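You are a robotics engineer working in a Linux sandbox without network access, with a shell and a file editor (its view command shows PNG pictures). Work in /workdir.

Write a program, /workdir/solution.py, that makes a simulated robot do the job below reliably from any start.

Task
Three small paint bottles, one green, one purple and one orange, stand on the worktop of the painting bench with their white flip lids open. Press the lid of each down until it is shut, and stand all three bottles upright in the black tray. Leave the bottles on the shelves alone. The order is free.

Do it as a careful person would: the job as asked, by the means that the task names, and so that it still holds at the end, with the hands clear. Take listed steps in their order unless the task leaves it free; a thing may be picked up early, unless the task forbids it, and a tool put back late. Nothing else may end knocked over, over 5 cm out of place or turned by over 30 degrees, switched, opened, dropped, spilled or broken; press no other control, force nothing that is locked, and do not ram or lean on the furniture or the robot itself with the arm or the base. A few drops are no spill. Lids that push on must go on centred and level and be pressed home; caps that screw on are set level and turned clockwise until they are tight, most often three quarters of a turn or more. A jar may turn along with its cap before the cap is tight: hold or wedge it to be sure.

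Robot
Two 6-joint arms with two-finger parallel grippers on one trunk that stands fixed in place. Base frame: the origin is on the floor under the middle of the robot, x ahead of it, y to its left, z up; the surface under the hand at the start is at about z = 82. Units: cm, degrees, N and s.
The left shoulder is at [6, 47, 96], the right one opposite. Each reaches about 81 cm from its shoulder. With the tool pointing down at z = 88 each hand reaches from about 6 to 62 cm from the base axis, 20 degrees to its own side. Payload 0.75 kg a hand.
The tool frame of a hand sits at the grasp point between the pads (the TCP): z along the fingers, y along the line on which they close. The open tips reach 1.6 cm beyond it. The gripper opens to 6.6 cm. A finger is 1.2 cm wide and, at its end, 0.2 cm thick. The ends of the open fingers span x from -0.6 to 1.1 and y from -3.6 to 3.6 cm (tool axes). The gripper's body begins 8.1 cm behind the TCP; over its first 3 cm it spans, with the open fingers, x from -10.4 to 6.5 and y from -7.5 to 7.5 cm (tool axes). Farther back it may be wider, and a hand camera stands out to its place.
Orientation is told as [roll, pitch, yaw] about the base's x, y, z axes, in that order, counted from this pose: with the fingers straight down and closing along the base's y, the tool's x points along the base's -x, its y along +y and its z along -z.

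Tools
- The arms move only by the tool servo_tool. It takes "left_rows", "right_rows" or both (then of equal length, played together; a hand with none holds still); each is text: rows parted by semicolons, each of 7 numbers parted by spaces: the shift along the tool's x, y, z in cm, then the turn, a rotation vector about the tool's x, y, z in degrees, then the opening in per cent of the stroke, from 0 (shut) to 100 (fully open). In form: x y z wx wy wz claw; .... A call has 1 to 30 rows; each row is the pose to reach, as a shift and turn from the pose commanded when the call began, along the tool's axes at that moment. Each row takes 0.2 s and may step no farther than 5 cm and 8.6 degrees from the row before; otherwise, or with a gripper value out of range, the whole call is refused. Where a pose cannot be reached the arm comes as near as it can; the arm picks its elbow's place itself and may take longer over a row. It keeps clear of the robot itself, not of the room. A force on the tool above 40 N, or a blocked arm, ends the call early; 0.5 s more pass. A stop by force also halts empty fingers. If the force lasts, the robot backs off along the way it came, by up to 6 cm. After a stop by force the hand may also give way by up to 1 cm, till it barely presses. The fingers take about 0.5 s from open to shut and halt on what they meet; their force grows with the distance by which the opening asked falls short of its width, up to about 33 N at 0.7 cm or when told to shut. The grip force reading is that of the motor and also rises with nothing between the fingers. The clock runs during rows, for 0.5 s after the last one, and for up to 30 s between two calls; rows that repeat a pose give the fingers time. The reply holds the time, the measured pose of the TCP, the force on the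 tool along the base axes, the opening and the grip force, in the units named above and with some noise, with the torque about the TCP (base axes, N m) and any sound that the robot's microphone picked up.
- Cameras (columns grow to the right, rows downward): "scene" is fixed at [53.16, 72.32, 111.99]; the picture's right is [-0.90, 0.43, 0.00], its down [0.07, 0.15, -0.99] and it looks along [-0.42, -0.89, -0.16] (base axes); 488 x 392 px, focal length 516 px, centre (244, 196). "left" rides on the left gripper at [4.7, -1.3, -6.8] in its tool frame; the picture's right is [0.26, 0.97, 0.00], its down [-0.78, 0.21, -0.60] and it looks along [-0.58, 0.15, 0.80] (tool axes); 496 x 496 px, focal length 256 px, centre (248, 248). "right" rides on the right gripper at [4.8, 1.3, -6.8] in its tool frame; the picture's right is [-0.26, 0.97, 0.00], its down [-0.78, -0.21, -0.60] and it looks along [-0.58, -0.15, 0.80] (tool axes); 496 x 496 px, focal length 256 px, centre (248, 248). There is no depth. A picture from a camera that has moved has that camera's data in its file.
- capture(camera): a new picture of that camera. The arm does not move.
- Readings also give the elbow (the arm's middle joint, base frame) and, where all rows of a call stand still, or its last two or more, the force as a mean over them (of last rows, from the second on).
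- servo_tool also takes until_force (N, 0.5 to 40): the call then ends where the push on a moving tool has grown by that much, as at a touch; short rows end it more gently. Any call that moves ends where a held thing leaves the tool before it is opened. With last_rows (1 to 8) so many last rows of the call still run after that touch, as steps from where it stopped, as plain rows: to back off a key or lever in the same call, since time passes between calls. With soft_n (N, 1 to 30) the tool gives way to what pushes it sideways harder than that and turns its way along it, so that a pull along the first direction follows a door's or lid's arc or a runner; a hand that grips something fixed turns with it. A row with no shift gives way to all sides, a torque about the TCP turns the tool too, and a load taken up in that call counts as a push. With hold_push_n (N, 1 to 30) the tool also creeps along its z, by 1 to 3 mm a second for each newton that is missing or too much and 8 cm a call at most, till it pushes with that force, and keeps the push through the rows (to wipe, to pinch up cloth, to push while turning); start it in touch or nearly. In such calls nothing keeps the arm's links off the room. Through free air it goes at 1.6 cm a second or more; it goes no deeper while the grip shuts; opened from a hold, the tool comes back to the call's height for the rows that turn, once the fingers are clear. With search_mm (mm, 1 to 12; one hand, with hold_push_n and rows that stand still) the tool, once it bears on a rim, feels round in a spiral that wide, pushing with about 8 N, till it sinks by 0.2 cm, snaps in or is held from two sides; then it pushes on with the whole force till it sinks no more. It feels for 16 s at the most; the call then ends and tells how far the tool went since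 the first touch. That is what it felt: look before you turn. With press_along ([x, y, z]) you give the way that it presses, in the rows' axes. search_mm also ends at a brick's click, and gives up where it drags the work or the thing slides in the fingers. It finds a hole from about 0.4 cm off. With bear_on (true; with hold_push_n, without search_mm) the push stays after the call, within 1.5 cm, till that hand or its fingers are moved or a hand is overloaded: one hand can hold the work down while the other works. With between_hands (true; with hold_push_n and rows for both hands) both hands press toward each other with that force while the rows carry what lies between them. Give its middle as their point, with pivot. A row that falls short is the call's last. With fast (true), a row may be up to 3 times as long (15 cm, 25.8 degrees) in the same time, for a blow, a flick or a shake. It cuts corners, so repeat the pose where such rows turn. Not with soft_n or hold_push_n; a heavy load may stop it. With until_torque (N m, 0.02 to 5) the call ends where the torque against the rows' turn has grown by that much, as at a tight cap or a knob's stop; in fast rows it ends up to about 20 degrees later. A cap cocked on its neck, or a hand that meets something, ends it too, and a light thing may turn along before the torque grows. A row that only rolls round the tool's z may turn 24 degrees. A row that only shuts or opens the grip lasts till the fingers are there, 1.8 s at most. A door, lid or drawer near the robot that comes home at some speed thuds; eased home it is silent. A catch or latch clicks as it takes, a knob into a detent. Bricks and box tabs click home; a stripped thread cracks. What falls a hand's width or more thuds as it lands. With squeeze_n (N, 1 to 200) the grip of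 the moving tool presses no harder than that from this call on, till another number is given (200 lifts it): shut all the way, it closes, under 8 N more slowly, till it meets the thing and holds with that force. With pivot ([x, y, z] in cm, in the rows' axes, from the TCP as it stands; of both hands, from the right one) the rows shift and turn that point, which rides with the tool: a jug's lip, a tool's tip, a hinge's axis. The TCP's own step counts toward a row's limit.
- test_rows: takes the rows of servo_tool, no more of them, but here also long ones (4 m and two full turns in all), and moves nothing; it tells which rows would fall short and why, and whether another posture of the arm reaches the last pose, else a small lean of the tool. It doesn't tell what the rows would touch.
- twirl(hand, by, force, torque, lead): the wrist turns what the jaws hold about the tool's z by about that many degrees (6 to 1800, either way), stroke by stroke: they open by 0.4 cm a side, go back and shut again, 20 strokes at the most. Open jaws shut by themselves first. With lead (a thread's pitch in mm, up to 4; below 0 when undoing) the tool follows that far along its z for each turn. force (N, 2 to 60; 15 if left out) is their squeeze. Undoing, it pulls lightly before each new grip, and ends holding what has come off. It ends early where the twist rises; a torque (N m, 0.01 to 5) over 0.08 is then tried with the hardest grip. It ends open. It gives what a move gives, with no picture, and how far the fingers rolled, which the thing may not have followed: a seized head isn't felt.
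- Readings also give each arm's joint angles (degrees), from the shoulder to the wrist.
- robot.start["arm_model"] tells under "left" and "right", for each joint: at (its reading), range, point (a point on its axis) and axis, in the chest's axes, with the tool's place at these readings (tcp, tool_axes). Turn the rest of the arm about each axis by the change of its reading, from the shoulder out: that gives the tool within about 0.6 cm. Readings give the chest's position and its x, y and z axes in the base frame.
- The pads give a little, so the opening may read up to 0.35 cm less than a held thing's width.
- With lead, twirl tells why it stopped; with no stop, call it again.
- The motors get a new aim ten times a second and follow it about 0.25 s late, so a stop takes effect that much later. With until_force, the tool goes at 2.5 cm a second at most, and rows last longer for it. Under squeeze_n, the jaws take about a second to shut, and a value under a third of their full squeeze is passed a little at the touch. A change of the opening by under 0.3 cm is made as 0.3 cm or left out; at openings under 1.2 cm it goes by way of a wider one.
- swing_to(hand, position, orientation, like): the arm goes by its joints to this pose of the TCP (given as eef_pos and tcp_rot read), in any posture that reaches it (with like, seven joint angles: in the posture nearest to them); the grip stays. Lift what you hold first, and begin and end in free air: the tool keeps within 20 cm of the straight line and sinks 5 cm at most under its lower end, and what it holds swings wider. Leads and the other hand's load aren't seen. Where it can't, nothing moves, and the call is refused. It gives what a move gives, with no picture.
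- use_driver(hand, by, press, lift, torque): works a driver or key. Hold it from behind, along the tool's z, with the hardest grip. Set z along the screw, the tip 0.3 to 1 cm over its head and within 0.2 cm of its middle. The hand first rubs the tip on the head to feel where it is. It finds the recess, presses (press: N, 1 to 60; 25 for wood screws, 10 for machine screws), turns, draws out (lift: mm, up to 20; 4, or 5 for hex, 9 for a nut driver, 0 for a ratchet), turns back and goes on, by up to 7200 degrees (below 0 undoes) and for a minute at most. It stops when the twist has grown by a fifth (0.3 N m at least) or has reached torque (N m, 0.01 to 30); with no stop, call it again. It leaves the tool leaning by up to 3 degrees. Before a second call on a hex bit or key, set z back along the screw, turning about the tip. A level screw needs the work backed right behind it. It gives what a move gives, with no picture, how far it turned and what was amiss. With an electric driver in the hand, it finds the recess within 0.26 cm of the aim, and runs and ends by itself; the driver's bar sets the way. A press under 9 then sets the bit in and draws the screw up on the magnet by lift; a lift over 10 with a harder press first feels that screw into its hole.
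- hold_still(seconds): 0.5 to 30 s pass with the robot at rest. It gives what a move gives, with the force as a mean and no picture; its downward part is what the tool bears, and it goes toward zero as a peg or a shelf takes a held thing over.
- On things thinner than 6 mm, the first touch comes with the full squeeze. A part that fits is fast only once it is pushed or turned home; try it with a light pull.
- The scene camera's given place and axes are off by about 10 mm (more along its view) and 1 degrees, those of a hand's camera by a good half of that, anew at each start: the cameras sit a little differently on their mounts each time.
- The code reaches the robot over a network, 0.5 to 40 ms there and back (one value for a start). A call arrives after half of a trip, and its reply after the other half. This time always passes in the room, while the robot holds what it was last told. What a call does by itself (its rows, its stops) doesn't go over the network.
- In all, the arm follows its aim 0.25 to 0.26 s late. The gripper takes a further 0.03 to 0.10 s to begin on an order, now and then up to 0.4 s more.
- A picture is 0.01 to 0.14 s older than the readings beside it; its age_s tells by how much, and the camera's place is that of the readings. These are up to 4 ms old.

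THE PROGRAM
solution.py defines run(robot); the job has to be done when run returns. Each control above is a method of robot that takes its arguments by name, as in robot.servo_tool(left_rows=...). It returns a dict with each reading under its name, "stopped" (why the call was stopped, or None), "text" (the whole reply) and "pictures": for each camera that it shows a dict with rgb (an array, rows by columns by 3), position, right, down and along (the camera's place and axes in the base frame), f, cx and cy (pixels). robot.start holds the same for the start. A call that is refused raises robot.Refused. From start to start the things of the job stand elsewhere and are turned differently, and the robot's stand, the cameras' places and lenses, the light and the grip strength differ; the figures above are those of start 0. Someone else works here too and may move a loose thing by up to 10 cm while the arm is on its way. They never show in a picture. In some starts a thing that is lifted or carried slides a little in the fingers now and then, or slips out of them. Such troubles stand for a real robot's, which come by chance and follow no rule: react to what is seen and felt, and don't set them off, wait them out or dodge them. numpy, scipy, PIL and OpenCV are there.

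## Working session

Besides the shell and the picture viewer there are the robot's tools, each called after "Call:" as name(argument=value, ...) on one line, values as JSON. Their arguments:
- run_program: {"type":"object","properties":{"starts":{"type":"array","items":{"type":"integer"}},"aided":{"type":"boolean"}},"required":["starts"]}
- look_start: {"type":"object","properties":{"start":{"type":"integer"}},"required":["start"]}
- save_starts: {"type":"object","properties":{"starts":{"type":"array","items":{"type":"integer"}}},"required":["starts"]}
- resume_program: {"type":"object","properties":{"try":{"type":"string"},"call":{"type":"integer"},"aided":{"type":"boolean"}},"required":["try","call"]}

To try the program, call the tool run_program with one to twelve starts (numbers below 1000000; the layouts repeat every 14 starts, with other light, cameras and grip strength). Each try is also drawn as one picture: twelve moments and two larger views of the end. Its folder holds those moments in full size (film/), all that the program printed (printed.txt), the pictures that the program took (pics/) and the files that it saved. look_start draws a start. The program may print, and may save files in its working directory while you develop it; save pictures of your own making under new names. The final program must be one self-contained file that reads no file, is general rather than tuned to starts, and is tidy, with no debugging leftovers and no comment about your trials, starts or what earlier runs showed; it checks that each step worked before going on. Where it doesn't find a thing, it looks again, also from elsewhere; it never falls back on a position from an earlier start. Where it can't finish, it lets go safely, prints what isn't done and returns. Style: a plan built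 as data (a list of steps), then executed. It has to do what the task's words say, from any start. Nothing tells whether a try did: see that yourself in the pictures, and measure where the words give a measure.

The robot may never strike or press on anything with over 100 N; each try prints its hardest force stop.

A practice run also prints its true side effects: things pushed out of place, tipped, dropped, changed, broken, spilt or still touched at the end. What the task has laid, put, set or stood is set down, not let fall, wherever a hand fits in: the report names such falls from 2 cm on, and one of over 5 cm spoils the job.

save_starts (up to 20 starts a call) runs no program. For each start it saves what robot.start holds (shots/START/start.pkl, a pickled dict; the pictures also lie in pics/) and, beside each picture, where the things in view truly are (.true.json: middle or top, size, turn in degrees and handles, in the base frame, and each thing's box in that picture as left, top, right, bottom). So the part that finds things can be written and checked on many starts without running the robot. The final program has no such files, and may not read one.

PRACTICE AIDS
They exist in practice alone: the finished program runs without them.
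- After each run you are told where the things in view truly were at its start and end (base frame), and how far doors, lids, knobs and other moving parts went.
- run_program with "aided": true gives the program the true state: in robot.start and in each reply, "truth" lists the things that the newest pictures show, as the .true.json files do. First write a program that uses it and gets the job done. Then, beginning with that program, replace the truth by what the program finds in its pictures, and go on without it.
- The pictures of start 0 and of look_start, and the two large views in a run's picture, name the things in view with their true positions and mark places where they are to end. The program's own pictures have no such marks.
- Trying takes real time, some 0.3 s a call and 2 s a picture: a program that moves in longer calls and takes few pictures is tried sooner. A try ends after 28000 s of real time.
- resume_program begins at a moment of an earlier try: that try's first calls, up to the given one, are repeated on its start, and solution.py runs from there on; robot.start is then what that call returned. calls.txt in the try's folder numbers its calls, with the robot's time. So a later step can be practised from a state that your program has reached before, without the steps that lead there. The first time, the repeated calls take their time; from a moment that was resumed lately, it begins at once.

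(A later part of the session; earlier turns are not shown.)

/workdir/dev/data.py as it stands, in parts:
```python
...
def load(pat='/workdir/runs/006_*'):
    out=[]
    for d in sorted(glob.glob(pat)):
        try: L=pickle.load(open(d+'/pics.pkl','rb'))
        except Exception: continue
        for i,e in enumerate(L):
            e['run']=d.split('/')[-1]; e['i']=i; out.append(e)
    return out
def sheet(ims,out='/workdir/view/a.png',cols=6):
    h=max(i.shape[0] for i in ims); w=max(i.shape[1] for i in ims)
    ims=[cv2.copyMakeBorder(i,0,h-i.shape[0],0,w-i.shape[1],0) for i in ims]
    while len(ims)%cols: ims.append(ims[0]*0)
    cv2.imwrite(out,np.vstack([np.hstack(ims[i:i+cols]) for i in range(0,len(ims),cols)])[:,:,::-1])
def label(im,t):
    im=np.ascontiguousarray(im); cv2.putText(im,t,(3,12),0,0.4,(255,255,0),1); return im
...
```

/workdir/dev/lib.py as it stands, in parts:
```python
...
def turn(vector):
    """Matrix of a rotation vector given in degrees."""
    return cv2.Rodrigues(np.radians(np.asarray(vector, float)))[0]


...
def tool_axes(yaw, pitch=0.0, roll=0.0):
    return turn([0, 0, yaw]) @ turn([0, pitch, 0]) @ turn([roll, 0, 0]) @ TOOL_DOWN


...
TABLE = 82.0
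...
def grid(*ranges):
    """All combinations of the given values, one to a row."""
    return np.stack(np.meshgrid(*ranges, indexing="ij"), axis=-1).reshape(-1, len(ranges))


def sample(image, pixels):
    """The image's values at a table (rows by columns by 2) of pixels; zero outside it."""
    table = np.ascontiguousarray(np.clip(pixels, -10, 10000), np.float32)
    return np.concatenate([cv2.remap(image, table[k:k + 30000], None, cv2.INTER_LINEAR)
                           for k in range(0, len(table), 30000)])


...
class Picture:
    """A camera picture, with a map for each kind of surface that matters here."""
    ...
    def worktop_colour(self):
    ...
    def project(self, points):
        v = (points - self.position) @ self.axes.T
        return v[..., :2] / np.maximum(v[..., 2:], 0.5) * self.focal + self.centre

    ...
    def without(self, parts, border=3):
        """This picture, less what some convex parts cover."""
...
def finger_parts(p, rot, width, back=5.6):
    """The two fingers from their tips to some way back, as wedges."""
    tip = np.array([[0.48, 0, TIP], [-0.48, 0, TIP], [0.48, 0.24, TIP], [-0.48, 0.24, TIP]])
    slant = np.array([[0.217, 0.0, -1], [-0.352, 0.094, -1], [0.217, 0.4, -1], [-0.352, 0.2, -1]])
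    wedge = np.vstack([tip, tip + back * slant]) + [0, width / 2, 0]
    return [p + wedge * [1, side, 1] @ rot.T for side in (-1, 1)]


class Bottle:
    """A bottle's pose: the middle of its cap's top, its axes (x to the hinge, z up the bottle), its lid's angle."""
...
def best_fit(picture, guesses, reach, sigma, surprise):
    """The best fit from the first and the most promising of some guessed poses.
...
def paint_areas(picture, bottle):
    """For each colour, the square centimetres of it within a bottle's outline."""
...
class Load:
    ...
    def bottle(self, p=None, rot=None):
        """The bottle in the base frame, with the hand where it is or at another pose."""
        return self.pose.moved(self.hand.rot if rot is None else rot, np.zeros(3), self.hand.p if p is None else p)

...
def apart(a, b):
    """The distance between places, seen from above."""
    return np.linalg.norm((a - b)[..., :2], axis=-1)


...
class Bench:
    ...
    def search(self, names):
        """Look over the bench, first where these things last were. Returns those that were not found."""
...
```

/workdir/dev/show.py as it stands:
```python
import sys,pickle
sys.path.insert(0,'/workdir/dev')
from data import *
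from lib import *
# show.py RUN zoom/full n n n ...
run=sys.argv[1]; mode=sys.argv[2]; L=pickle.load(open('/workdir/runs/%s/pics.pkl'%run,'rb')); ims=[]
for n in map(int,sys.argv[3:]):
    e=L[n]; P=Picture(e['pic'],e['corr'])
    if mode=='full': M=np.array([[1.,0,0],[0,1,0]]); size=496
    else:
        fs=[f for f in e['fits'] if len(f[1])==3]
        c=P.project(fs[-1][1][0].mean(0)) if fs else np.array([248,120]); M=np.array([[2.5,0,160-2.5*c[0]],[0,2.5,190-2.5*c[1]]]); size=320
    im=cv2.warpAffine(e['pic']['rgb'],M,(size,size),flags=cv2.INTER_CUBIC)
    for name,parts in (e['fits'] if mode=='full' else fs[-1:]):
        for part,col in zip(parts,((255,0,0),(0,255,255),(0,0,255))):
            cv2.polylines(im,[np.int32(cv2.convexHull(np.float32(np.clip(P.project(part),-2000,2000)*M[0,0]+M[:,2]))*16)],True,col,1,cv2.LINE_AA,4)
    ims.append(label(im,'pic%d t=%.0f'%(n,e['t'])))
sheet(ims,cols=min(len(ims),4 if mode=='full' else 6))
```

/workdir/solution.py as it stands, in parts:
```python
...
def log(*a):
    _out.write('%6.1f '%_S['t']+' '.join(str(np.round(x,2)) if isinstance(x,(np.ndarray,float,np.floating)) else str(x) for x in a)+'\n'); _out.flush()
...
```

```bash
cd /workdir/runs/019_start146; grep -n 'green\|calibrate' log.txt | grep -v '!! shut\|>> make\|>> shut\|>> insp' | head -60 | cut -c1-170; grep -B6 '!! shut_lid' ../019_start139/log.txt | cut -c1-170; cd /workdir/dev; python show.py 019_start146 full $(grep 'green.*None' ../runs/019_start146/log.txt | grep track | grep -o 'pic[0-9]*' | sed 's/pic//' | head -8 | tr '\n' ' ')
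```

```text
1:  10.6    calibrate left -> True 1.2s
2:  15.7    calibrate right -> True 1.0s
5:  19.1    find_bottle pic4 green False -> <green [36.  25.6 91.2] h-88 lid100 tilt3> a11 e14 s0.83 0.3s
90: 136.9    find_bottle pic21 green False -> <green [36.5 27.6 91.4] h-89 lid100 tilt1> a20 e13 s0.86 0.2s
169: 244.1    find_bottle pic38 green False -> <green [36.8 28.8 90.9] h-91 lid100 tilt4> a21 e15 s0.87 0.2s
176: 253.3    find_bottle pic39 green False -> <green [36.4 25.8 91.2] h-87 lid99 tilt3> a10 e14 s0.89 0.2s
177: 253.3    track  pic39 green 3.0 -> <green [36.4 25.8 91.3] h-87 lid99 tilt0> 1.3s
179: 253.3 >> fold  <green [36.4 25.8 91.3] h-87 lid99 tilt0>
180: 253.3    fold  <green [36.4 25.8 91.3] h-87 lid99 tilt0> -> (left ([ 0 15  0] 28.3)) 0.0s
182: 258.5    track  pic40 green 3.0 -> None 0.7s
183: 258.5 !! fold the green bottle is not where it was
188: 262.4    find_bottle pic41 green False -> <green [36.2 25.6 91.2] h-88 lid99 tilt4> a11 e13 s0.80 0.3s
189: 262.4    find_bottle pic41 green True -> <green [42.3 21.7 83.4] h-112 lid98 tilt102> a13 e7 s0.63 0.6s
192: 266.6    find_bottle pic42 green False -> <green [36.3 26.2 91.2] h-87 lid98 tilt1> a9 e12 s0.86 0.2s
193: 266.6    track  pic42 green 3.0 -> <green [36.3 26.1 91.2] h-87 lid97 tilt0> 1.2s
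195: 266.6 >> fold  <green [36.3 26.1 91.2] h-87 lid97 tilt0>
196: 266.6    fold  <green [36.3 26.1 91.2] h-87 lid97 tilt0> -> (left ([180  15   0] 27.6)) 0.0s
198: 273.1    track  pic43 green 3.0 -> <green [36.2 26.2 91.5] h-87 lid96 tilt0> 1.1s
200: 276.2    track  pic44 green 3.0 -> <green [35.9 26.4 91.2] h-87 lid97 tilt0> 1.5s
204: 281.2    track  pic45 green 1.5 -> None 0.0s
205: 281.2 !! fold the green bottle is not where it was
211: 290.1    find_bottle pic46 green False -> <green [36.3 25.5 91.1] h-90 lid98 tilt3> a12 e13 s0.79 0.3s
212: 290.1    find_bottle pic46 green True -> <green [42.9 18.6 83.7] h43 lid45 tilt89> a13 e5 s0.78 0.7s
215: 294.4    find_bottle pic47 green False -> <green [36.3 25.6 91.4] h-88 lid98 tilt3> a6 e11 s0.78 0.2s
216: 294.4    track  pic47 green 3.0 -> <green [36.3 25.6 91.4] h-88 lid99 tilt0> 0.8s
218: 294.4 >> fold  <green [36.3 25.6 91.4] h-88 lid99 tilt0>
219: 294.4    fold  <green [36.3 25.6 91.4] h-88 lid99 tilt0> -> (left ([180 -15   0] 28.7)) 0.2s
221: 306.2    track  pic48 green 3.0 -> None 0.9s
222: 306.2 !! fold the green bottle is not where it was
227: 313.2    find_bottle pic49 green False -> <green [36.3 25.5 91.1] h-89 lid100 tilt3> a12 e14 s0.82 0.3s
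228: 313.2    find_bottle pic49 green True -> <green [42.9 18.7 83.7] h44 lid45 tilt89> a12 e5 s0.78 1.4s
231: 317.7    find_bottle pic50 green False -> <green [36.4 25.8 91.2] h-87 lid99 tilt3> a9 e14 s0.85 0.2s
232: 317.7    track  pic50 green 3.0 -> <green [36.4 25.8 91.3] h-87 lid99 tilt0> 0.7s
234: 317.7 >> fold  <green [36.4 25.8 91.3] h-87 lid99 tilt0>
235: 317.7    fold  <green [36.4 25.8 91.3] h-87 lid99 tilt0> -> (left ([ 0 45  0] 28.5)) 0.2s
237: 322.7    track  pic51 green 3.0 -> None 0.9s
238: 322.7 !! fold the green bottle is not where it was
243: 328.0    find_bottle pic52 green False -> <green [36.3 25.5 91.2] h-88 lid99 tilt4> a11 e13 s0.80 0.2s
244: 328.0    find_bottle pic52 green True -> <green [42.9 18.6 83.7] h43 lid45 tilt90> a13 e3 s0.72 1.1s
247: 332.5    find_bottle pic53 green False -> <green [36.4 26.2 91.1] h-88 lid98 tilt1> a9 e12 s0.89 0.2s
248: 332.5    track  pic53 green 3.0 -> <green [36.3 26.2 91.1] h-88 lid98 tilt0> 0.8s
250: 332.5 >> fold  <green [36.3 26.2 91.1] h-88 lid98 tilt0>
251: 332.5    fold  <green [36.3 26.2 91.1] h-88 lid98 tilt0> -> (left ([180  15   0] 27.9)) 0.3s
253: 339.0    track  pic54 green 3.0 -> <green [36.2 26.2 91.5] h-87 lid96 tilt0> 1.2s
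254: 342.3    track  pic55 green 3.0 -> <green [35.9 26.2 91.4] h-88 lid96 tilt0> 1.2s
256: 345.2    track  pic56 green 1.5 -> <green [36.  26.4 91.2] h-87 lid97 tilt0> 0.0s
263: 355.6 >> fold  <green [36.  26.4 91.2] h-87 lid69 tilt0>
264: 355.6    fold  <green [36.  26.4 91.2] h-87 lid69 tilt0> -> (left ([180  15   0] 26.7)) 0.5s
266: 357.5    track  pic57 green 3.0 -> <green [36.2 26.4 91.1] h-87 lid71 tilt0> 1.3s
268: 360.8    track  pic58 green 3.0 -> None 0.9s
269: 360.8 !! fold the green bottle is not where it was
274: 367.5    find_bottle pic59 green False -> <green [36.4 25.4 91.3] h-93 lid71 tilt3> a9 e13 s0.80 0.4s
277: 372.3    find_bottle pic60 green False -> <green [36.3 25.6 91.4] h-88 lid73 tilt3> a7 e11 s0.79 0.3s
279: 372.3    track  pic60 green 3.0 -> <green [36.3 25.6 91.5] h-88 lid74 tilt0> 1.2s
281: 372.3 >> fold  <green [36.3 25.6 91.5] h-88 lid74 tilt0>
282: 372.3    fold  <green [36.3 25.6 91.5] h-88 lid74 tilt0> -> (left ([ 0 15 30] 31.6)) 0.6s
284: 378.1    track  pic61 green 3.0 -> <green [36.2 26.  91.2] h-88 lid73 tilt0> 1.2s
286: 381.9    track  pic62 green 3.0 -> <green [36.  26.1 90.7] h-86 lid71 tilt0> 1.1s
289: 385.6    track  pic63 green 1.5 -> None 0.0s
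290: 385.6 !! fold the green bottle is not where it was
 166.5    track  pic27 green 1.5 -> <green [50.  15.2 91. ] h-73 lid79 tilt0> 0.0s
 168.2       . l [50.23 14.41 95.42] [0.1, -15.1, -73.3] w 4.84 f [4.9, -3.0, 6.5]  lid 76.3 btl [49.9, 15.2, 86.5] tilt 0 h -72.0 
 169.1       . l [50.28 14.54 94.94] [-0.1, -15.1, -72.8] w 4.84 f [3.0, -2.5, 2.8]  lid 76.3 btl [49.9, 15.2, 86.5] tilt 0 h -72.0 
 170.1       . l [50.28 14.52 95.35] [-0.1, -15.1, -73.0] w 4.84 f [-6.1, 4.1, -8.4]  lid 76.3 btl [49.9, 15.2, 86.5] tilt 0 h -72.0 
 170.1    track  pic28 green 1.5 -> None 0.0s
 170.1 !! fold the green bottle is not where it was
 170.1 !! shut_lid the green bottle is not where it was
```

View /workdir/view/a.png

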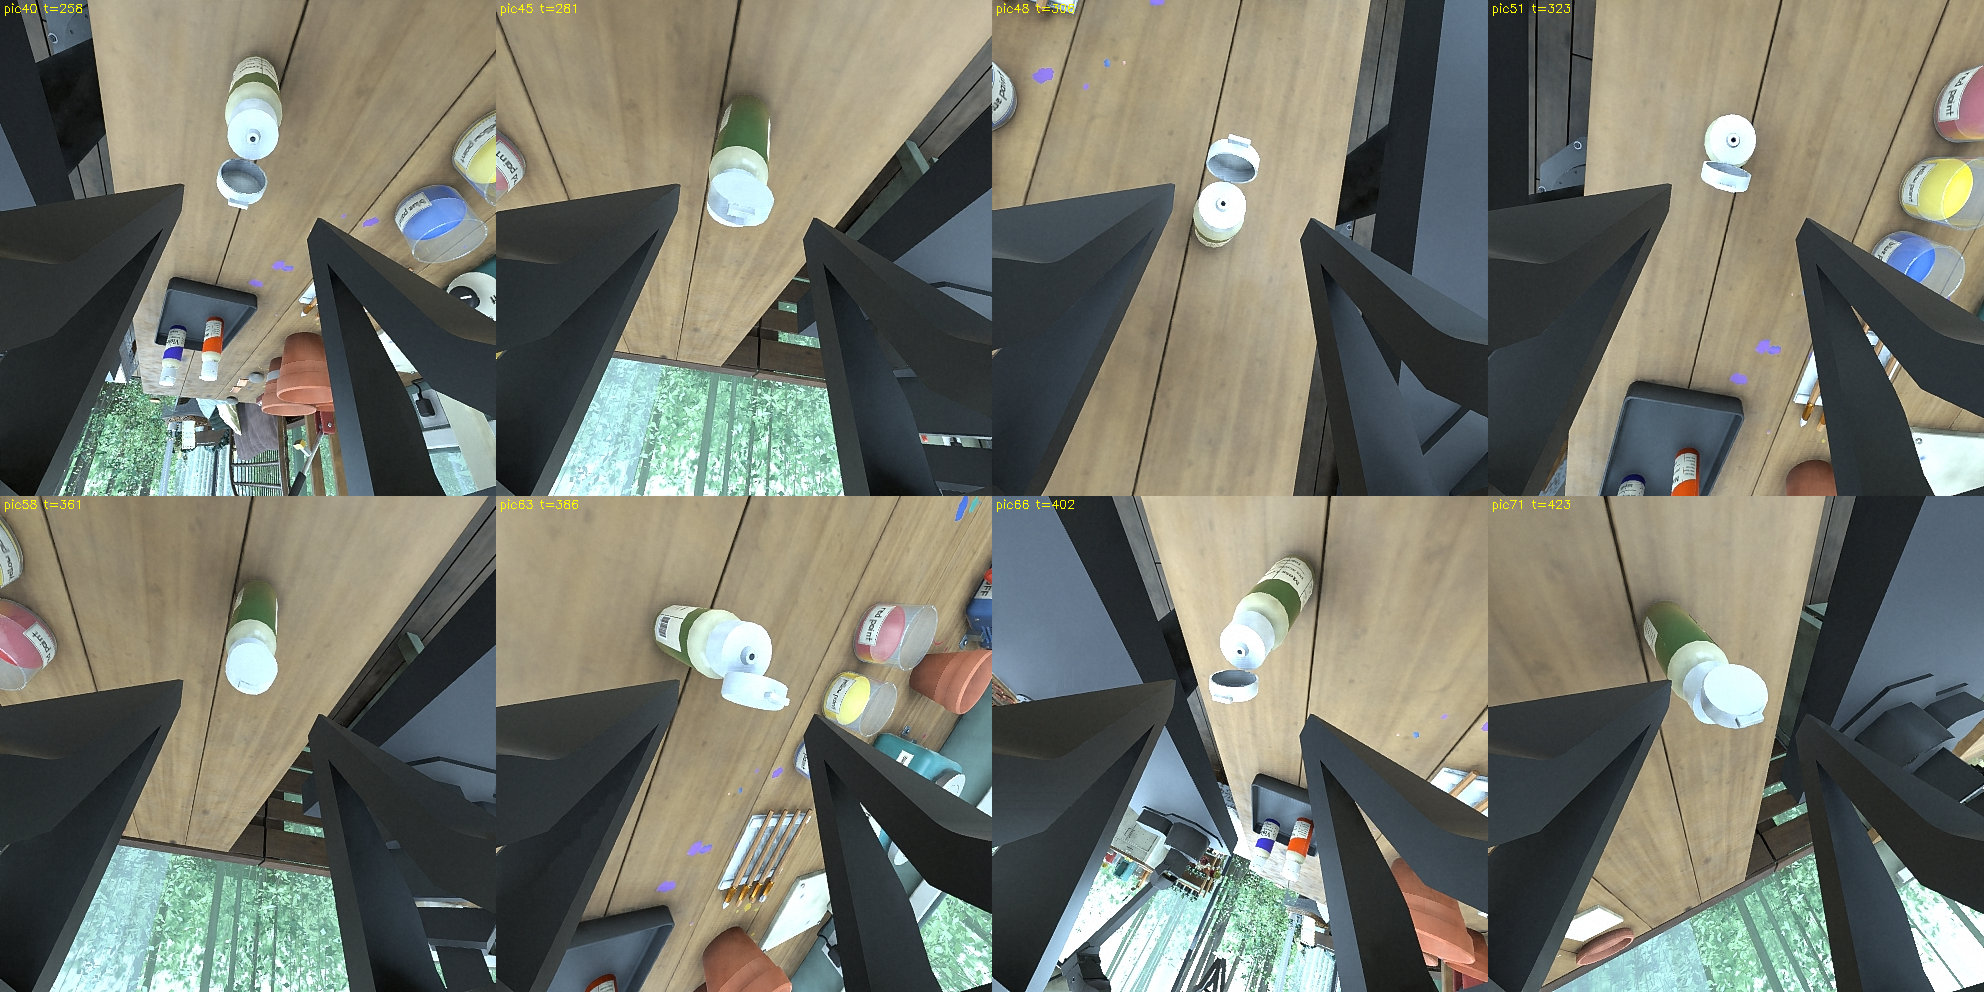

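```bash
cd /workdir/dev; cat data.py; cat > t33.py <<'E'
import sys,pickle,glob,re
from data import *
from lib import *
np.set_printoptions(suppress=True,linewidth=200,precision=2)
def pic(e): return Picture(e['pic'],e['corr']).without(finger_parts(e['p'],e['rot'],e['width'],back=7.5))
def cases(run):
    "each track call with the belief before it"
    out=[]; last={}
    for l in open(run+'/log.txt'):
        m=re.search(r'track  pic(\d+) (\w+) ([\d.]+) -> (.*)',l)
        if m and m[2] in last: out.append((int(m[1]),m[2],float(m[3]),last[m[2]],m[4]))
        for b in re.finditer(r'<(green|purple|orange) \[([^\]]*)\] h(-?\d+) lid(-?\d+) tilt(\d+)>',l):
            if int(b[5])<20 and ('find_bottle' not in l or b[1] not in last): last[b[1]]=Bottle(b[1],np.array(b[2].split(),float),turn([0,0,float(b[3])]),float(b[4]))
    return out
if __name__=='__main__':
  run=glob.glob('/workdir/runs/'+sys.argv[1])[0]; L=pickle.load(open(run+'/pics.pkl','rb')); ims=[]
  for n,col,reach,old,res in cases(run):
    if 'None' not in res: continue
    P=pic(L[n]); f=best_fit(P,[old],reach,[1,1,.8,3.5,3.5,3,3],lambda b:0)
    print(n,col,f.bottle.top,'a%.1f e%.1f s%.2f'%f[1:],apart(f.bottle.top,old.top).round(1),{k:round(float(v),1) for k,v in paint_areas(P,f.bottle).items()},P.worktop_colour())
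    if len(ims)<12:
        c=np.int32(P.project(f.bottle.top)).clip(124,372); s=np.s_[c[1]-124:c[1]+124,c[0]-124:c[0]+124]
        ims+=[L[n]['pic']['rgb'][s],np.uint8(255*np.dstack([P.white,P.pale,P.paint[col]]))[s]]
  sheet(ims,cols=6)
E
python t33.py 019_start146
```

```text
import pickle,glob,numpy as np,cv2
def load(pat='/workdir/runs/006_*'):
    out=[]
    for d in sorted(glob.glob(pat)):
        try: L=pickle.load(open(d+'/pics.pkl','rb'))
        except Exception: continue
        for i,e in enumerate(L):
            e['run']=d.split('/')[-1]; e['i']=i; out.append(e)
    return out
def sheet(ims,out='/workdir/view/a.png',cols=6):
    h=max(i.shape[0] for i in ims); w=max(i.shape[1] for i in ims)
    ims=[cv2.copyMakeBorder(i,0,h-i.shape[0],0,w-i.shape[1],0) for i in ims]
    while len(ims)%cols: ims.append(ims[0]*0)
    cv2.imwrite(out,np.vstack([np.hstack(ims[i:i+cols]) for i in range(0,len(ims),cols)])[:,:,::-1])
def label(im,t):
    im=np.ascontiguousarray(im); cv2.putText(im,t,(3,12),0,0.4,(255,255,0),1); return im
def draw(P,b,half=75,zoom=2,text='',extra=None):
    c=np.int32(P.project(b.point([0,0,-1.0])))
    M=np.array([[zoom,0,(half-c[0])*zoom],[0,zoom,(half-c[1])*zoom]],float)
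    im=cv2.warpAffine(np.uint8(np.clip(P.rgb*(0.6+0.4*P.clear[:,:,None]),0,255)),M,(2*half*zoom,)*2,flags=cv2.INTER_CUBIC)
    for part,col in zip(b.parts(),((255,0,0),(0,255,255),(0,0,255))):
        px=P.project(part)*zoom+M[:,2]
        cv2.polylines(im,[np.int32(cv2.convexHull(np.float32(px))*16)],True,col,1,cv2.LINE_AA,4)
    return label(im,text)
40 green [36.22 25.6  91.32] a-2.3 e6.9 s0.66 0.3 {'green': 1.6, 'orange': 0.0, 'purple': 0.0} [137.29 103.19  79.8 ]
45 green [36.08 25.89 90.65] a0.6 e-4.2 s0.18 0.5 {'green': 6.0, 'orange': 0.0, 'purple': 0.0} [170. 128.  88.]
48 green [35.28 28.19 91.54] a6.8 e-10.8 s0.11 2.8 {'green': 0.0, 'orange': 0.0, 'purple': 0.0} [170. 128.  88.]
51 green [35.91 25.74 90.91] a-0.5 e7.0 s0.80 0.5 {'green': 0.0, 'orange': 0.0, 'purple': 0.0} [129.83  92.73  71.69]
58 green [34.33 22.66 90.99] a1.1 e-9.3 s0.08 4.2 {'green': 0.2, 'orange': 0.0, 'purple': 0.0} [170. 128.  88.]
63 green [36.11 26.16 90.76] a-1.7 e8.5 s0.83 0.1 {'green': 1.9, 'orange': 0.0, 'purple': 0.0} [145.72 107.81  85.62]
66 green [36.12 28.18 91.56] a-3.8 e-13.1 s0.10 2.3 {'green': 1.2, 'orange': 0.0, 'purple': 0.0} [165.41 109.48  84.81]
71 green [36.68 25.63 90.92] a5.6 e-7.2 s0.12 1.1 {'green': 5.3, 'orange': 0.0, 'purple': 0.0} [170. 128.  88.]
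78 green [35.29 26.8  91.94] a6.6 e-11.4 s0.08 1.7 {'green': 0.0, 'orange': 0.0, 'purple': 0.0} [170. 128.  88.]
81 green [36.67 26.1  90.29] a10.3 e-9.9 s0.11 0.4 {'green': 7.5, 'orange': 0.0, 'purple': 0.0} [170. 128.  88.]
```

View /workdir/view/a.png

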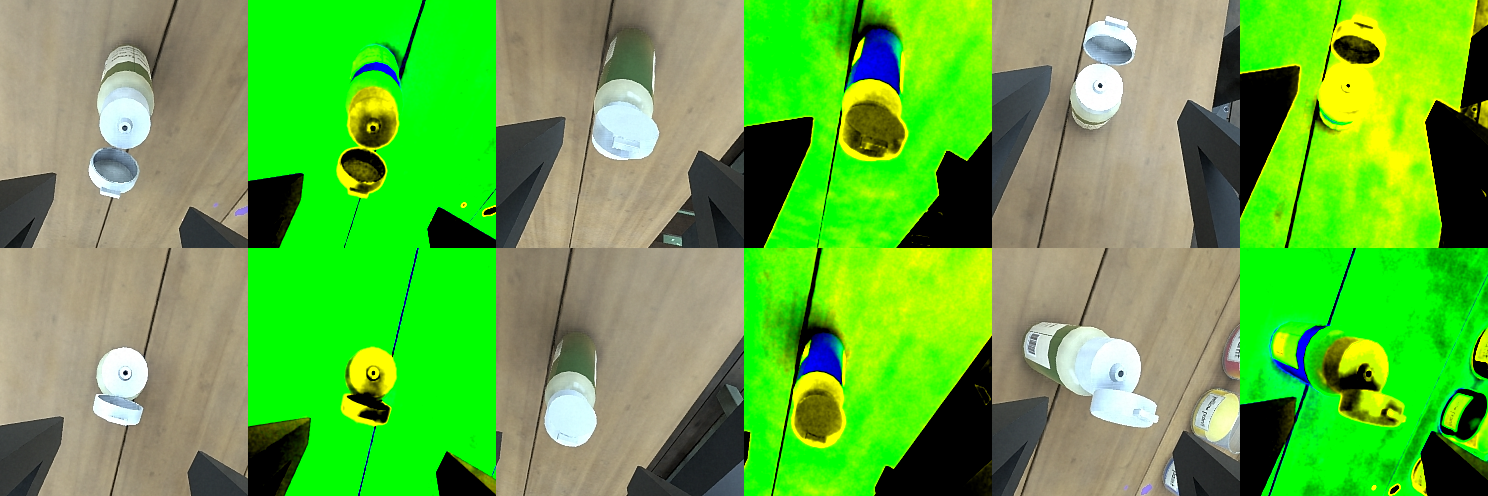

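Call:
save_starts(starts=[1000,1001,1002,1003,1004,1005,1006,1007,1008,1009,1010,1011,1012,1013,1014,1015,1016,1017,1018,1019])

```text
shots/1000: start.pkl, pics/000_scene.true.json, pics/000_right.true.json, pics/000_left.true.json
shots/1001: start.pkl, pics/000_scene.true.json, pics/000_right.true.json, pics/000_left.true.json
shots/1002: start.pkl, pics/000_scene.true.json, pics/000_right.true.json, pics/000_left.true.json
shots/1003: start.pkl, pics/000_scene.true.json, pics/000_right.true.json, pics/000_left.true.json
shots/1004: start.pkl, pics/000_scene.true.json, pics/000_right.true.json, pics/000_left.true.json
shots/1005: start.pkl, pics/000_scene.true.json, pics/000_right.true.json, pics/000_left.true.json
shots/1006: start.pkl, pics/000_scene.true.json, pics/000_right.true.json, pics/000_left.true.json
shots/1007: start.pkl, pics/000_scene.true.json, pics/000_right.true.json, pics/000_left.true.json
shots/1008: start.pkl, pics/000_scene.true.json, pics/000_right.true.json, pics/000_left.true.json
shots/1009: start.pkl, pics/000_scene.true.json, pics/000_right.true.json, pics/000_left.true.json
shots/1010: start.pkl, pics/000_scene.true.json, pics/000_right.true.json, pics/000_left.true.json
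shots/1011: start.pkl, pics/000_scene.true.json, pics/000_right.true.json, pics/000_left.true.json
shots/1012: start.pkl, pics/000_scene.true.json, pics/000_right.true.json, pics/000_left.true.json
shots/1013: start.pkl, pics/000_scene.true.json, pics/000_right.true.json, pics/000_left.true.json
shots/1014: start.pkl, pics/000_scene.true.json, pics/000_right.true.json, pics/000_left.true.json
shots/1015: start.pkl, pics/000_scene.true.json, pics/000_right.true.json, pics/000_left.true.json
shots/1016: start.pkl, pics/000_scene.true.json, pics/000_right.true.json, pics/000_left.true.json
shots/1017: start.pkl, pics/000_scene.true.json, pics/000_right.true.json, pics/000_left.true.json
shots/1018: start.pkl, pics/000_scene.true.json, pics/000_right.true.json, pics/000_left.true.json
shots/1019: start.pkl, pics/000_scene.true.json, pics/000_right.true.json, pics/000_left.true.json
```

Call:
save_starts(starts=[1020,1021,1022,1023,1024,1025,1026,1027,1028,1029,1030,1031,1032,1033,1034,1035,1036,1037,1038,1039])

```text
shots/1020: start.pkl, pics/000_scene.true.json, pics/000_right.true.json, pics/000_left.true.json
shots/1021: start.pkl, pics/000_scene.true.json, pics/000_right.true.json, pics/000_left.true.json
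shots/1022: start.pkl, pics/000_scene.true.json, pics/000_right.true.json, pics/000_left.true.json
shots/1023: start.pkl, pics/000_scene.true.json, pics/000_right.true.json, pics/000_left.true.json
shots/1024: start.pkl, pics/000_scene.true.json, pics/000_right.true.json, pics/000_left.true.json
shots/1025: start.pkl, pics/000_scene.true.json, pics/000_right.true.json, pics/000_left.true.json
shots/1026: start.pkl, pics/000_scene.true.json, pics/000_right.true.json, pics/000_left.true.json
shots/1027: start.pkl, pics/000_scene.true.json, pics/000_right.true.json, pics/000_left.true.json
shots/1028: start.pkl, pics/000_scene.true.json, pics/000_right.true.json, pics/000_left.true.json
shots/1029: start.pkl, pics/000_scene.true.json, pics/000_right.true.json, pics/000_left.true.json
shots/1030: start.pkl, pics/000_scene.true.json, pics/000_right.true.json, pics/000_left.true.json
shots/1031: start.pkl, pics/000_scene.true.json, pics/000_right.true.json, pics/000_left.true.json
shots/1032: start.pkl, pics/000_scene.true.json, pics/000_right.true.json, pics/000_left.true.json
shots/1033: start.pkl, pics/000_scene.true.json, pics/000_right.true.json, pics/000_left.true.json
shots/1034: start.pkl, pics/000_scene.true.json, pics/000_right.true.json, pics/000_left.true.json
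shots/1035: start.pkl, pics/000_scene.true.json, pics/000_right.true.json, pics/000_left.true.json
shots/1036: start.pkl, pics/000_scene.true.json, pics/000_right.true.json, pics/000_left.true.json
shots/1037: start.pkl, pics/000_scene.true.json, pics/000_right.true.json, pics/000_left.true.json
shots/1038: start.pkl, pics/000_scene.true.json, pics/000_right.true.json, pics/000_left.true.json
shots/1039: start.pkl, pics/000_scene.true.json, pics/000_right.true.json, pics/000_left.true.json
```

Call:
save_starts(starts=[1040,1041,1042,1043,1044,1045,1046,1047,1048,1049,1050,1051,1052,1053,1054,1055,1056,1057,1058,1059])

```text
shots/1040: start.pkl, pics/000_scene.true.json, pics/000_right.true.json, pics/000_left.true.json
shots/1041: start.pkl, pics/000_scene.true.json, pics/000_right.true.json, pics/000_left.true.json
shots/1042: start.pkl, pics/000_scene.true.json, pics/000_right.true.json, pics/000_left.true.json
shots/1043: start.pkl, pics/000_scene.true.json, pics/000_right.true.json, pics/000_left.true.json
shots/1044: start.pkl, pics/000_scene.true.json, pics/000_right.true.json, pics/000_left.true.json
shots/1045: start.pkl, pics/000_scene.true.json, pics/000_right.true.json, pics/000_left.true.json
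shots/1046: start.pkl, pics/000_scene.true.json, pics/000_right.true.json, pics/000_left.true.json
shots/1047: start.pkl, pics/000_scene.true.json, pics/000_right.true.json, pics/000_left.true.json
shots/1048: start.pkl, pics/000_scene.true.json, pics/000_right.true.json, pics/000_left.true.json
shots/1049: start.pkl, pics/000_scene.true.json, pics/000_right.true.json, pics/000_left.true.json
shots/1050: start.pkl, pics/000_scene.true.json, pics/000_right.true.json, pics/000_left.true.json
shots/1051: start.pkl, pics/000_scene.true.json, pics/000_right.true.json, pics/000_left.true.json
shots/1052: start.pkl, pics/000_scene.true.json, pics/000_right.true.json, pics/000_left.true.json
shots/1053: start.pkl, pics/000_scene.true.json, pics/000_right.true.json, pics/000_left.true.json
shots/1054: start.pkl, pics/000_scene.true.json, pics/000_right.true.json, pics/000_left.true.json
shots/1055: start.pkl, pics/000_scene.true.json, pics/000_right.true.json, pics/000_left.true.json
shots/1056: start.pkl, pics/000_scene.true.json, pics/000_right.true.json, pics/000_left.true.json
shots/1057: start.pkl, pics/000_scene.true.json, pics/000_right.true.json, pics/000_left.true.json
shots/1058: start.pkl, pics/000_scene.true.json, pics/000_right.true.json, pics/000_left.true.json
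shots/1059: start.pkl, pics/000_scene.true.json, pics/000_right.true.json, pics/000_left.true.json
```

Call:
save_starts(starts=[1060,1061,1062,1063,1064,1065,1066,1067,1068,1069,1070,1071,1072,1073,1074,1075,1076,1077,1078,1079])

```text
shots/1060: start.pkl, pics/000_scene.true.json, pics/000_right.true.json, pics/000_left.true.json
shots/1061: start.pkl, pics/000_scene.true.json, pics/000_right.true.json, pics/000_left.true.json
shots/1062: start.pkl, pics/000_scene.true.json, pics/000_right.true.json, pics/000_left.true.json
shots/1063: start.pkl, pics/000_scene.true.json, pics/000_right.true.json, pics/000_left.true.json
shots/1064: start.pkl, pics/000_scene.true.json, pics/000_right.true.json, pics/000_left.true.json
shots/1065: start.pkl, pics/000_scene.true.json, pics/000_right.true.json, pics/000_left.true.json
shots/1066: start.pkl, pics/000_scene.true.json, pics/000_right.true.json, pics/000_left.true.json
shots/1067: start.pkl, pics/000_scene.true.json, pics/000_right.true.json, pics/000_left.true.json
shots/1068: start.pkl, pics/000_scene.true.json, pics/000_right.true.json, pics/000_left.true.json
shots/1069: start.pkl, pics/000_scene.true.json, pics/000_right.true.json, pics/000_left.true.json
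shots/1070: start.pkl, pics/000_scene.true.json, pics/000_right.true.json, pics/000_left.true.json
shots/1071: start.pkl, pics/000_scene.true.json, pics/000_right.true.json, pics/000_left.true.json
shots/1072: start.pkl, pics/000_scene.true.json, pics/000_right.true.json, pics/000_left.true.json
shots/1073: start.pkl, pics/000_scene.true.json, pics/000_right.true.json, pics/000_left.true.json
shots/1074: start.pkl, pics/000_scene.true.json, pics/000_right.true.json, pics/000_left.true.json
shots/1075: start.pkl, pics/000_scene.true.json, pics/000_right.true.json, pics/000_left.true.json
shots/1076: start.pkl, pics/000_scene.true.json, pics/000_right.true.json, pics/000_left.true.json
shots/1077: start.pkl, pics/000_scene.true.json, pics/000_right.true.json, pics/000_left.true.json
shots/1078: start.pkl, pics/000_scene.true.json, pics/000_right.true.json, pics/000_left.true.json
shots/1079: start.pkl, pics/000_scene.true.json, pics/000_right.true.json, pics/000_left.true.json
```

Call:
save_starts(starts=[1080,1081,1082,1083,1084,1085,1086,1087,1088,1089,1090,1091,1092,1093,1094,1095,1096,1097,1098,1099])

```text
shots/1080: start.pkl, pics/000_scene.true.json, pics/000_right.true.json, pics/000_left.true.json
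shots/1081: start.pkl, pics/000_scene.true.json, pics/000_right.true.json, pics/000_left.true.json
shots/1082: start.pkl, pics/000_scene.true.json, pics/000_right.true.json, pics/000_left.true.json
shots/1083: start.pkl, pics/000_scene.true.json, pics/000_right.true.json, pics/000_left.true.json
shots/1084: start.pkl, pics/000_scene.true.json, pics/000_right.true.json, pics/000_left.true.json
shots/1085: start.pkl, pics/000_scene.true.json, pics/000_right.true.json, pics/000_left.true.json
shots/1086: start.pkl, pics/000_scene.true.json, pics/000_right.true.json, pics/000_left.true.json
shots/1087: start.pkl, pics/000_scene.true.json, pics/000_right.true.json, pics/000_left.true.json
shots/1088: start.pkl, pics/000_scene.true.json, pics/000_right.true.json, pics/000_left.true.json
shots/1089: start.pkl, pics/000_scene.true.json, pics/000_right.true.json, pics/000_left.true.json
shots/1090: start.pkl, pics/000_scene.true.json, pics/000_right.true.json, pics/000_left.true.json
shots/1091: start.pkl, pics/000_scene.true.json, pics/000_right.true.json, pics/000_left.true.json
shots/1092: start.pkl, pics/000_scene.true.json, pics/000_right.true.json, pics/000_left.true.json
shots/1093: start.pkl, pics/000_scene.true.json, pics/000_right.true.json, pics/000_left.true.json
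shots/1094: start.pkl, pics/000_scene.true.json, pics/000_right.true.json, pics/000_left.true.json
shots/1095: start.pkl, pics/000_scene.true.json, pics/000_right.true.json, pics/000_left.true.json
shots/1096: start.pkl, pics/000_scene.true.json, pics/000_right.true.json, pics/000_left.true.json
shots/1097: start.pkl, pics/000_scene.true.json, pics/000_right.true.json, pics/000_left.true.json
shots/1098: start.pkl, pics/000_scene.true.json, pics/000_right.true.json, pics/000_left.true.json
shots/1099: start.pkl, pics/000_scene.true.json, pics/000_right.true.json, pics/000_left.true.json
```

```bash
cd /workdir/dev; cat > t34.py <<'E'
import pickle,glob,os
from lib import *
from data import *
import matplotlib
E
python -c "import matplotlib" ; cat > t34.py <<'E'
import pickle,glob,os
from lib import *
from data import *
np.set_printoptions(suppress=True,linewidth=200,precision=2)
def wood(P):
    bench = grid(np.arange(26.0, 50.0, 0.5), np.arange(-50.0, 50.0, 0.5), [TABLE])
    px=P.project(bench); ok=sample(P.clear,px[None])[0]>.99
    c=sample(P.rgb,px[None])[0][ok]; l=np.log(c+6); k=(l[:,0]-l[:,2]>0.12)&(c[:,0]>50)
    return np.median(c[k],axis=0) if k.sum()>100 else None
R=[]
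for f in sorted(glob.glob('/workdir/shots/*/start.pkl')):
    s=pickle.load(open(f,'rb')); st=int(f.split('/')[-2])
    for side in ('left','right'):
        r,p,y=s[side+'_tcp_rot']
        P=Picture(s['pictures'][side]).without(finger_parts(np.array(s[side+'_eef_pos']),tool_axes(y,p,r),6.6,7.5),border=15)
        w=wood(P); l=np.log(w+6); g=P.rgb[...,1]; raw=np.float32(s['pictures'][side]['rgb'])[...,1]
        R.append((st,side,w,l[0]-l[1],l[1]-l[2],(P.rgb.min(2)>245).mean(),np.median(np.abs(raw-cv2.medianBlur(raw,3))),np.abs(raw-g).mean(),s['pictures'][side]['rgb']))
A=np.array([[*r[2],*r[3:8]] for r in R]); print(np.percentile(A,[0,2,10,50,90,98,100],axis=0))
ims=[]
for name,key in (('warm',lambda r:r[3]),('yellow',lambda r:r[4]),('light',lambda r:r[2][1]),('sharp',lambda r:r[7])):
    S=sorted(R,key=key)
    for r in S[:4]+S[-4:]:
        print(name,r[0],r[1],r[2],np.array(r[3:8])); ims.append(label(cv2.resize(r[8],(220,220),interpolation=cv2.INTER_AREA),'%d %s'%r[:2]))
sheet(ims,cols=8)
E
python t34.py
```

```text
Traceback (most recent call last):
  File "<string>", line 1, in <module>
    import matplotlib
ModuleNotFoundError: No module named 'matplotlib'
Traceback (most recent call last):
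  File "/workdir/dev/t34.py", line 16, in <module>
    w=wood(P); l=np.log(w+6); g=P.rgb[...,1]; raw=np.float32(s['pictures'][side]['rgb'])[...,1]
                        ~^~
TypeError: unsupported operand type(s) for +: 'NoneType' and 'int'
```

View /workdir/view/a.png

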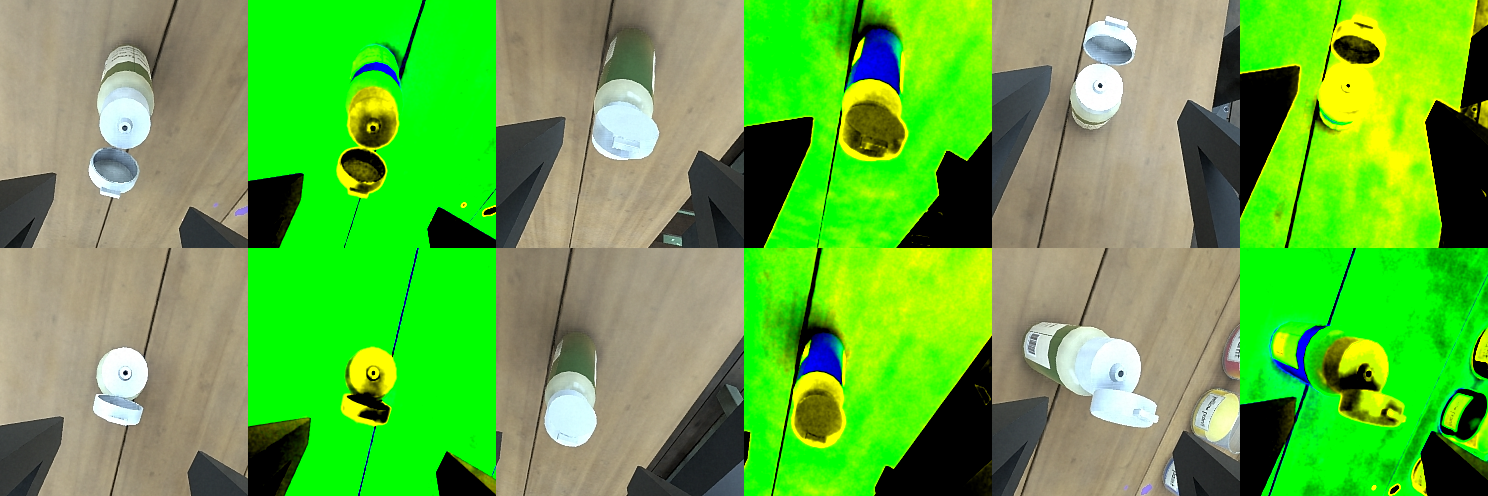

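```bash
cd /workdir/dev; sed -i 's/        w=wood(P); l=np.log(w+6);/        w=wood(P)\n        if w is None: print("none",st,side); continue\n        l=np.log(w+6);/' t34.py; python t34.py
```

```text
none 1033 left
none 11 left
[[114.08  98.4   76.61   0.06   0.2    0.     0.     0.87]
 [137.52 110.97  78.55   0.14   0.22   0.     0.     0.9 ]
 [148.85 120.45  87.45   0.16   0.25   0.     0.     1.1 ]
 [169.66 139.28 101.58   0.2    0.29   0.     1.     1.65]
 [192.01 155.99 116.97   0.23   0.33   0.01   1.     2.48]
 [202.98 167.71 128.01   0.26   0.36   0.02   1.     2.92]
 [254.51 217.46 156.41   0.37   0.39   0.07   1.     3.09]]
warm 1042 right [159.42 150.14 121.37] [0.06 0.2  0.   1.   2.58]
warm 1075 right [179.33 160.   126.5 ] [0.11 0.23 0.01 0.   1.1 ]
warm 1099 right [162.4  142.83 103.3 ] [0.12 0.31 0.   1.   1.55]
warm 1071 left [156.35 136.45 107.03] [0.13 0.23 0.   1.   1.82]
warm 1020 right [196.72 147.66 101.87] [0.28 0.35 0.   0.   1.65]
warm 6 left [188.81 141.38  98.84] [0.28 0.34 0.01 1.   1.89]
warm 1096 left [193.55 139.13  93.34] [0.32 0.38 0.   1.   2.05]
warm 1014 left [194.19 132.91  88.11] [0.37 0.39 0.   0.   1.8 ]
yellow 1082 left [164.37 142.   115.47] [0.14 0.2  0.   0.   1.24]
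yellow 1047 left [114.08  98.4   79.62] [0.14 0.2  0.   0.   1.3 ]
yellow 1042 right [159.42 150.14 121.37] [0.06 0.2  0.   1.   2.58]
yellow 1032 left [137.37 113.19  90.16] [0.18 0.21 0.   1.   2.75]
yellow 1096 left [193.55 139.13  93.34] [0.32 0.38 0.   1.   2.05]
yellow 1014 left [194.19 132.91  88.11] [0.37 0.39 0.   0.   1.8 ]
yellow 1068 right [199.02 158.68 105.25] [0.22 0.39 0.   1.   1.46]
yellow 1051 left [152.36 117.57  77.41] [0.25 0.39 0.   1.   1.74]
light 1047 left [114.08  98.4   79.62] [0.14 0.2  0.   0.   1.3 ]
light 1007 left [121.56 101.19  76.63] [0.17 0.26 0.   1.   1.73]
light 1084 left [134.02 108.39  78.83] [0.2  0.3  0.   1.   2.19]
light 1005 left [139.29 108.86  77.  ] [0.24 0.32 0.   1.   1.48]
light 1060 right [199.65 169.19 130.84] [0.16 0.25 0.01 1.   2.25]
light 1001 right [208.05 173.96 128.86] [0.17 0.29 0.02 1.   2.15]
light 1074 right [239.81 187.16 130.79] [0.24 0.35 0.03 0.   1.03]
light 18 left [254.51 217.46 156.41] [0.15 0.32 0.07 0.   1.16]
sharp 1081 right [174.06 139.82 100.7 ] [0.21 0.31 0.   0.   0.87]
sharp 1000 left [148.85 122.29  90.38] [0.19 0.29 0.   0.   0.87]
sharp 1085 right [165.24 132.15  95.36] [0.21 0.31 0.   0.   0.88]
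sharp 1018 right [156.88 131.72  98.25] [0.17 0.28 0.   0.   0.89]
sharp 1019 left [184.26 145.08 103.26] [0.23 0.32 0.   1.   3.02]
sharp 1086 right [178.82 138.49  98.53] [0.25 0.32 0.   1.   3.03]
sharp 1055 left [167.67 131.26  92.66] [0.24 0.33 0.   1.   3.03]
sharp 1083 right [176.23 151.04 116.67] [0.15 0.25 0.01 1.   3.09]
```

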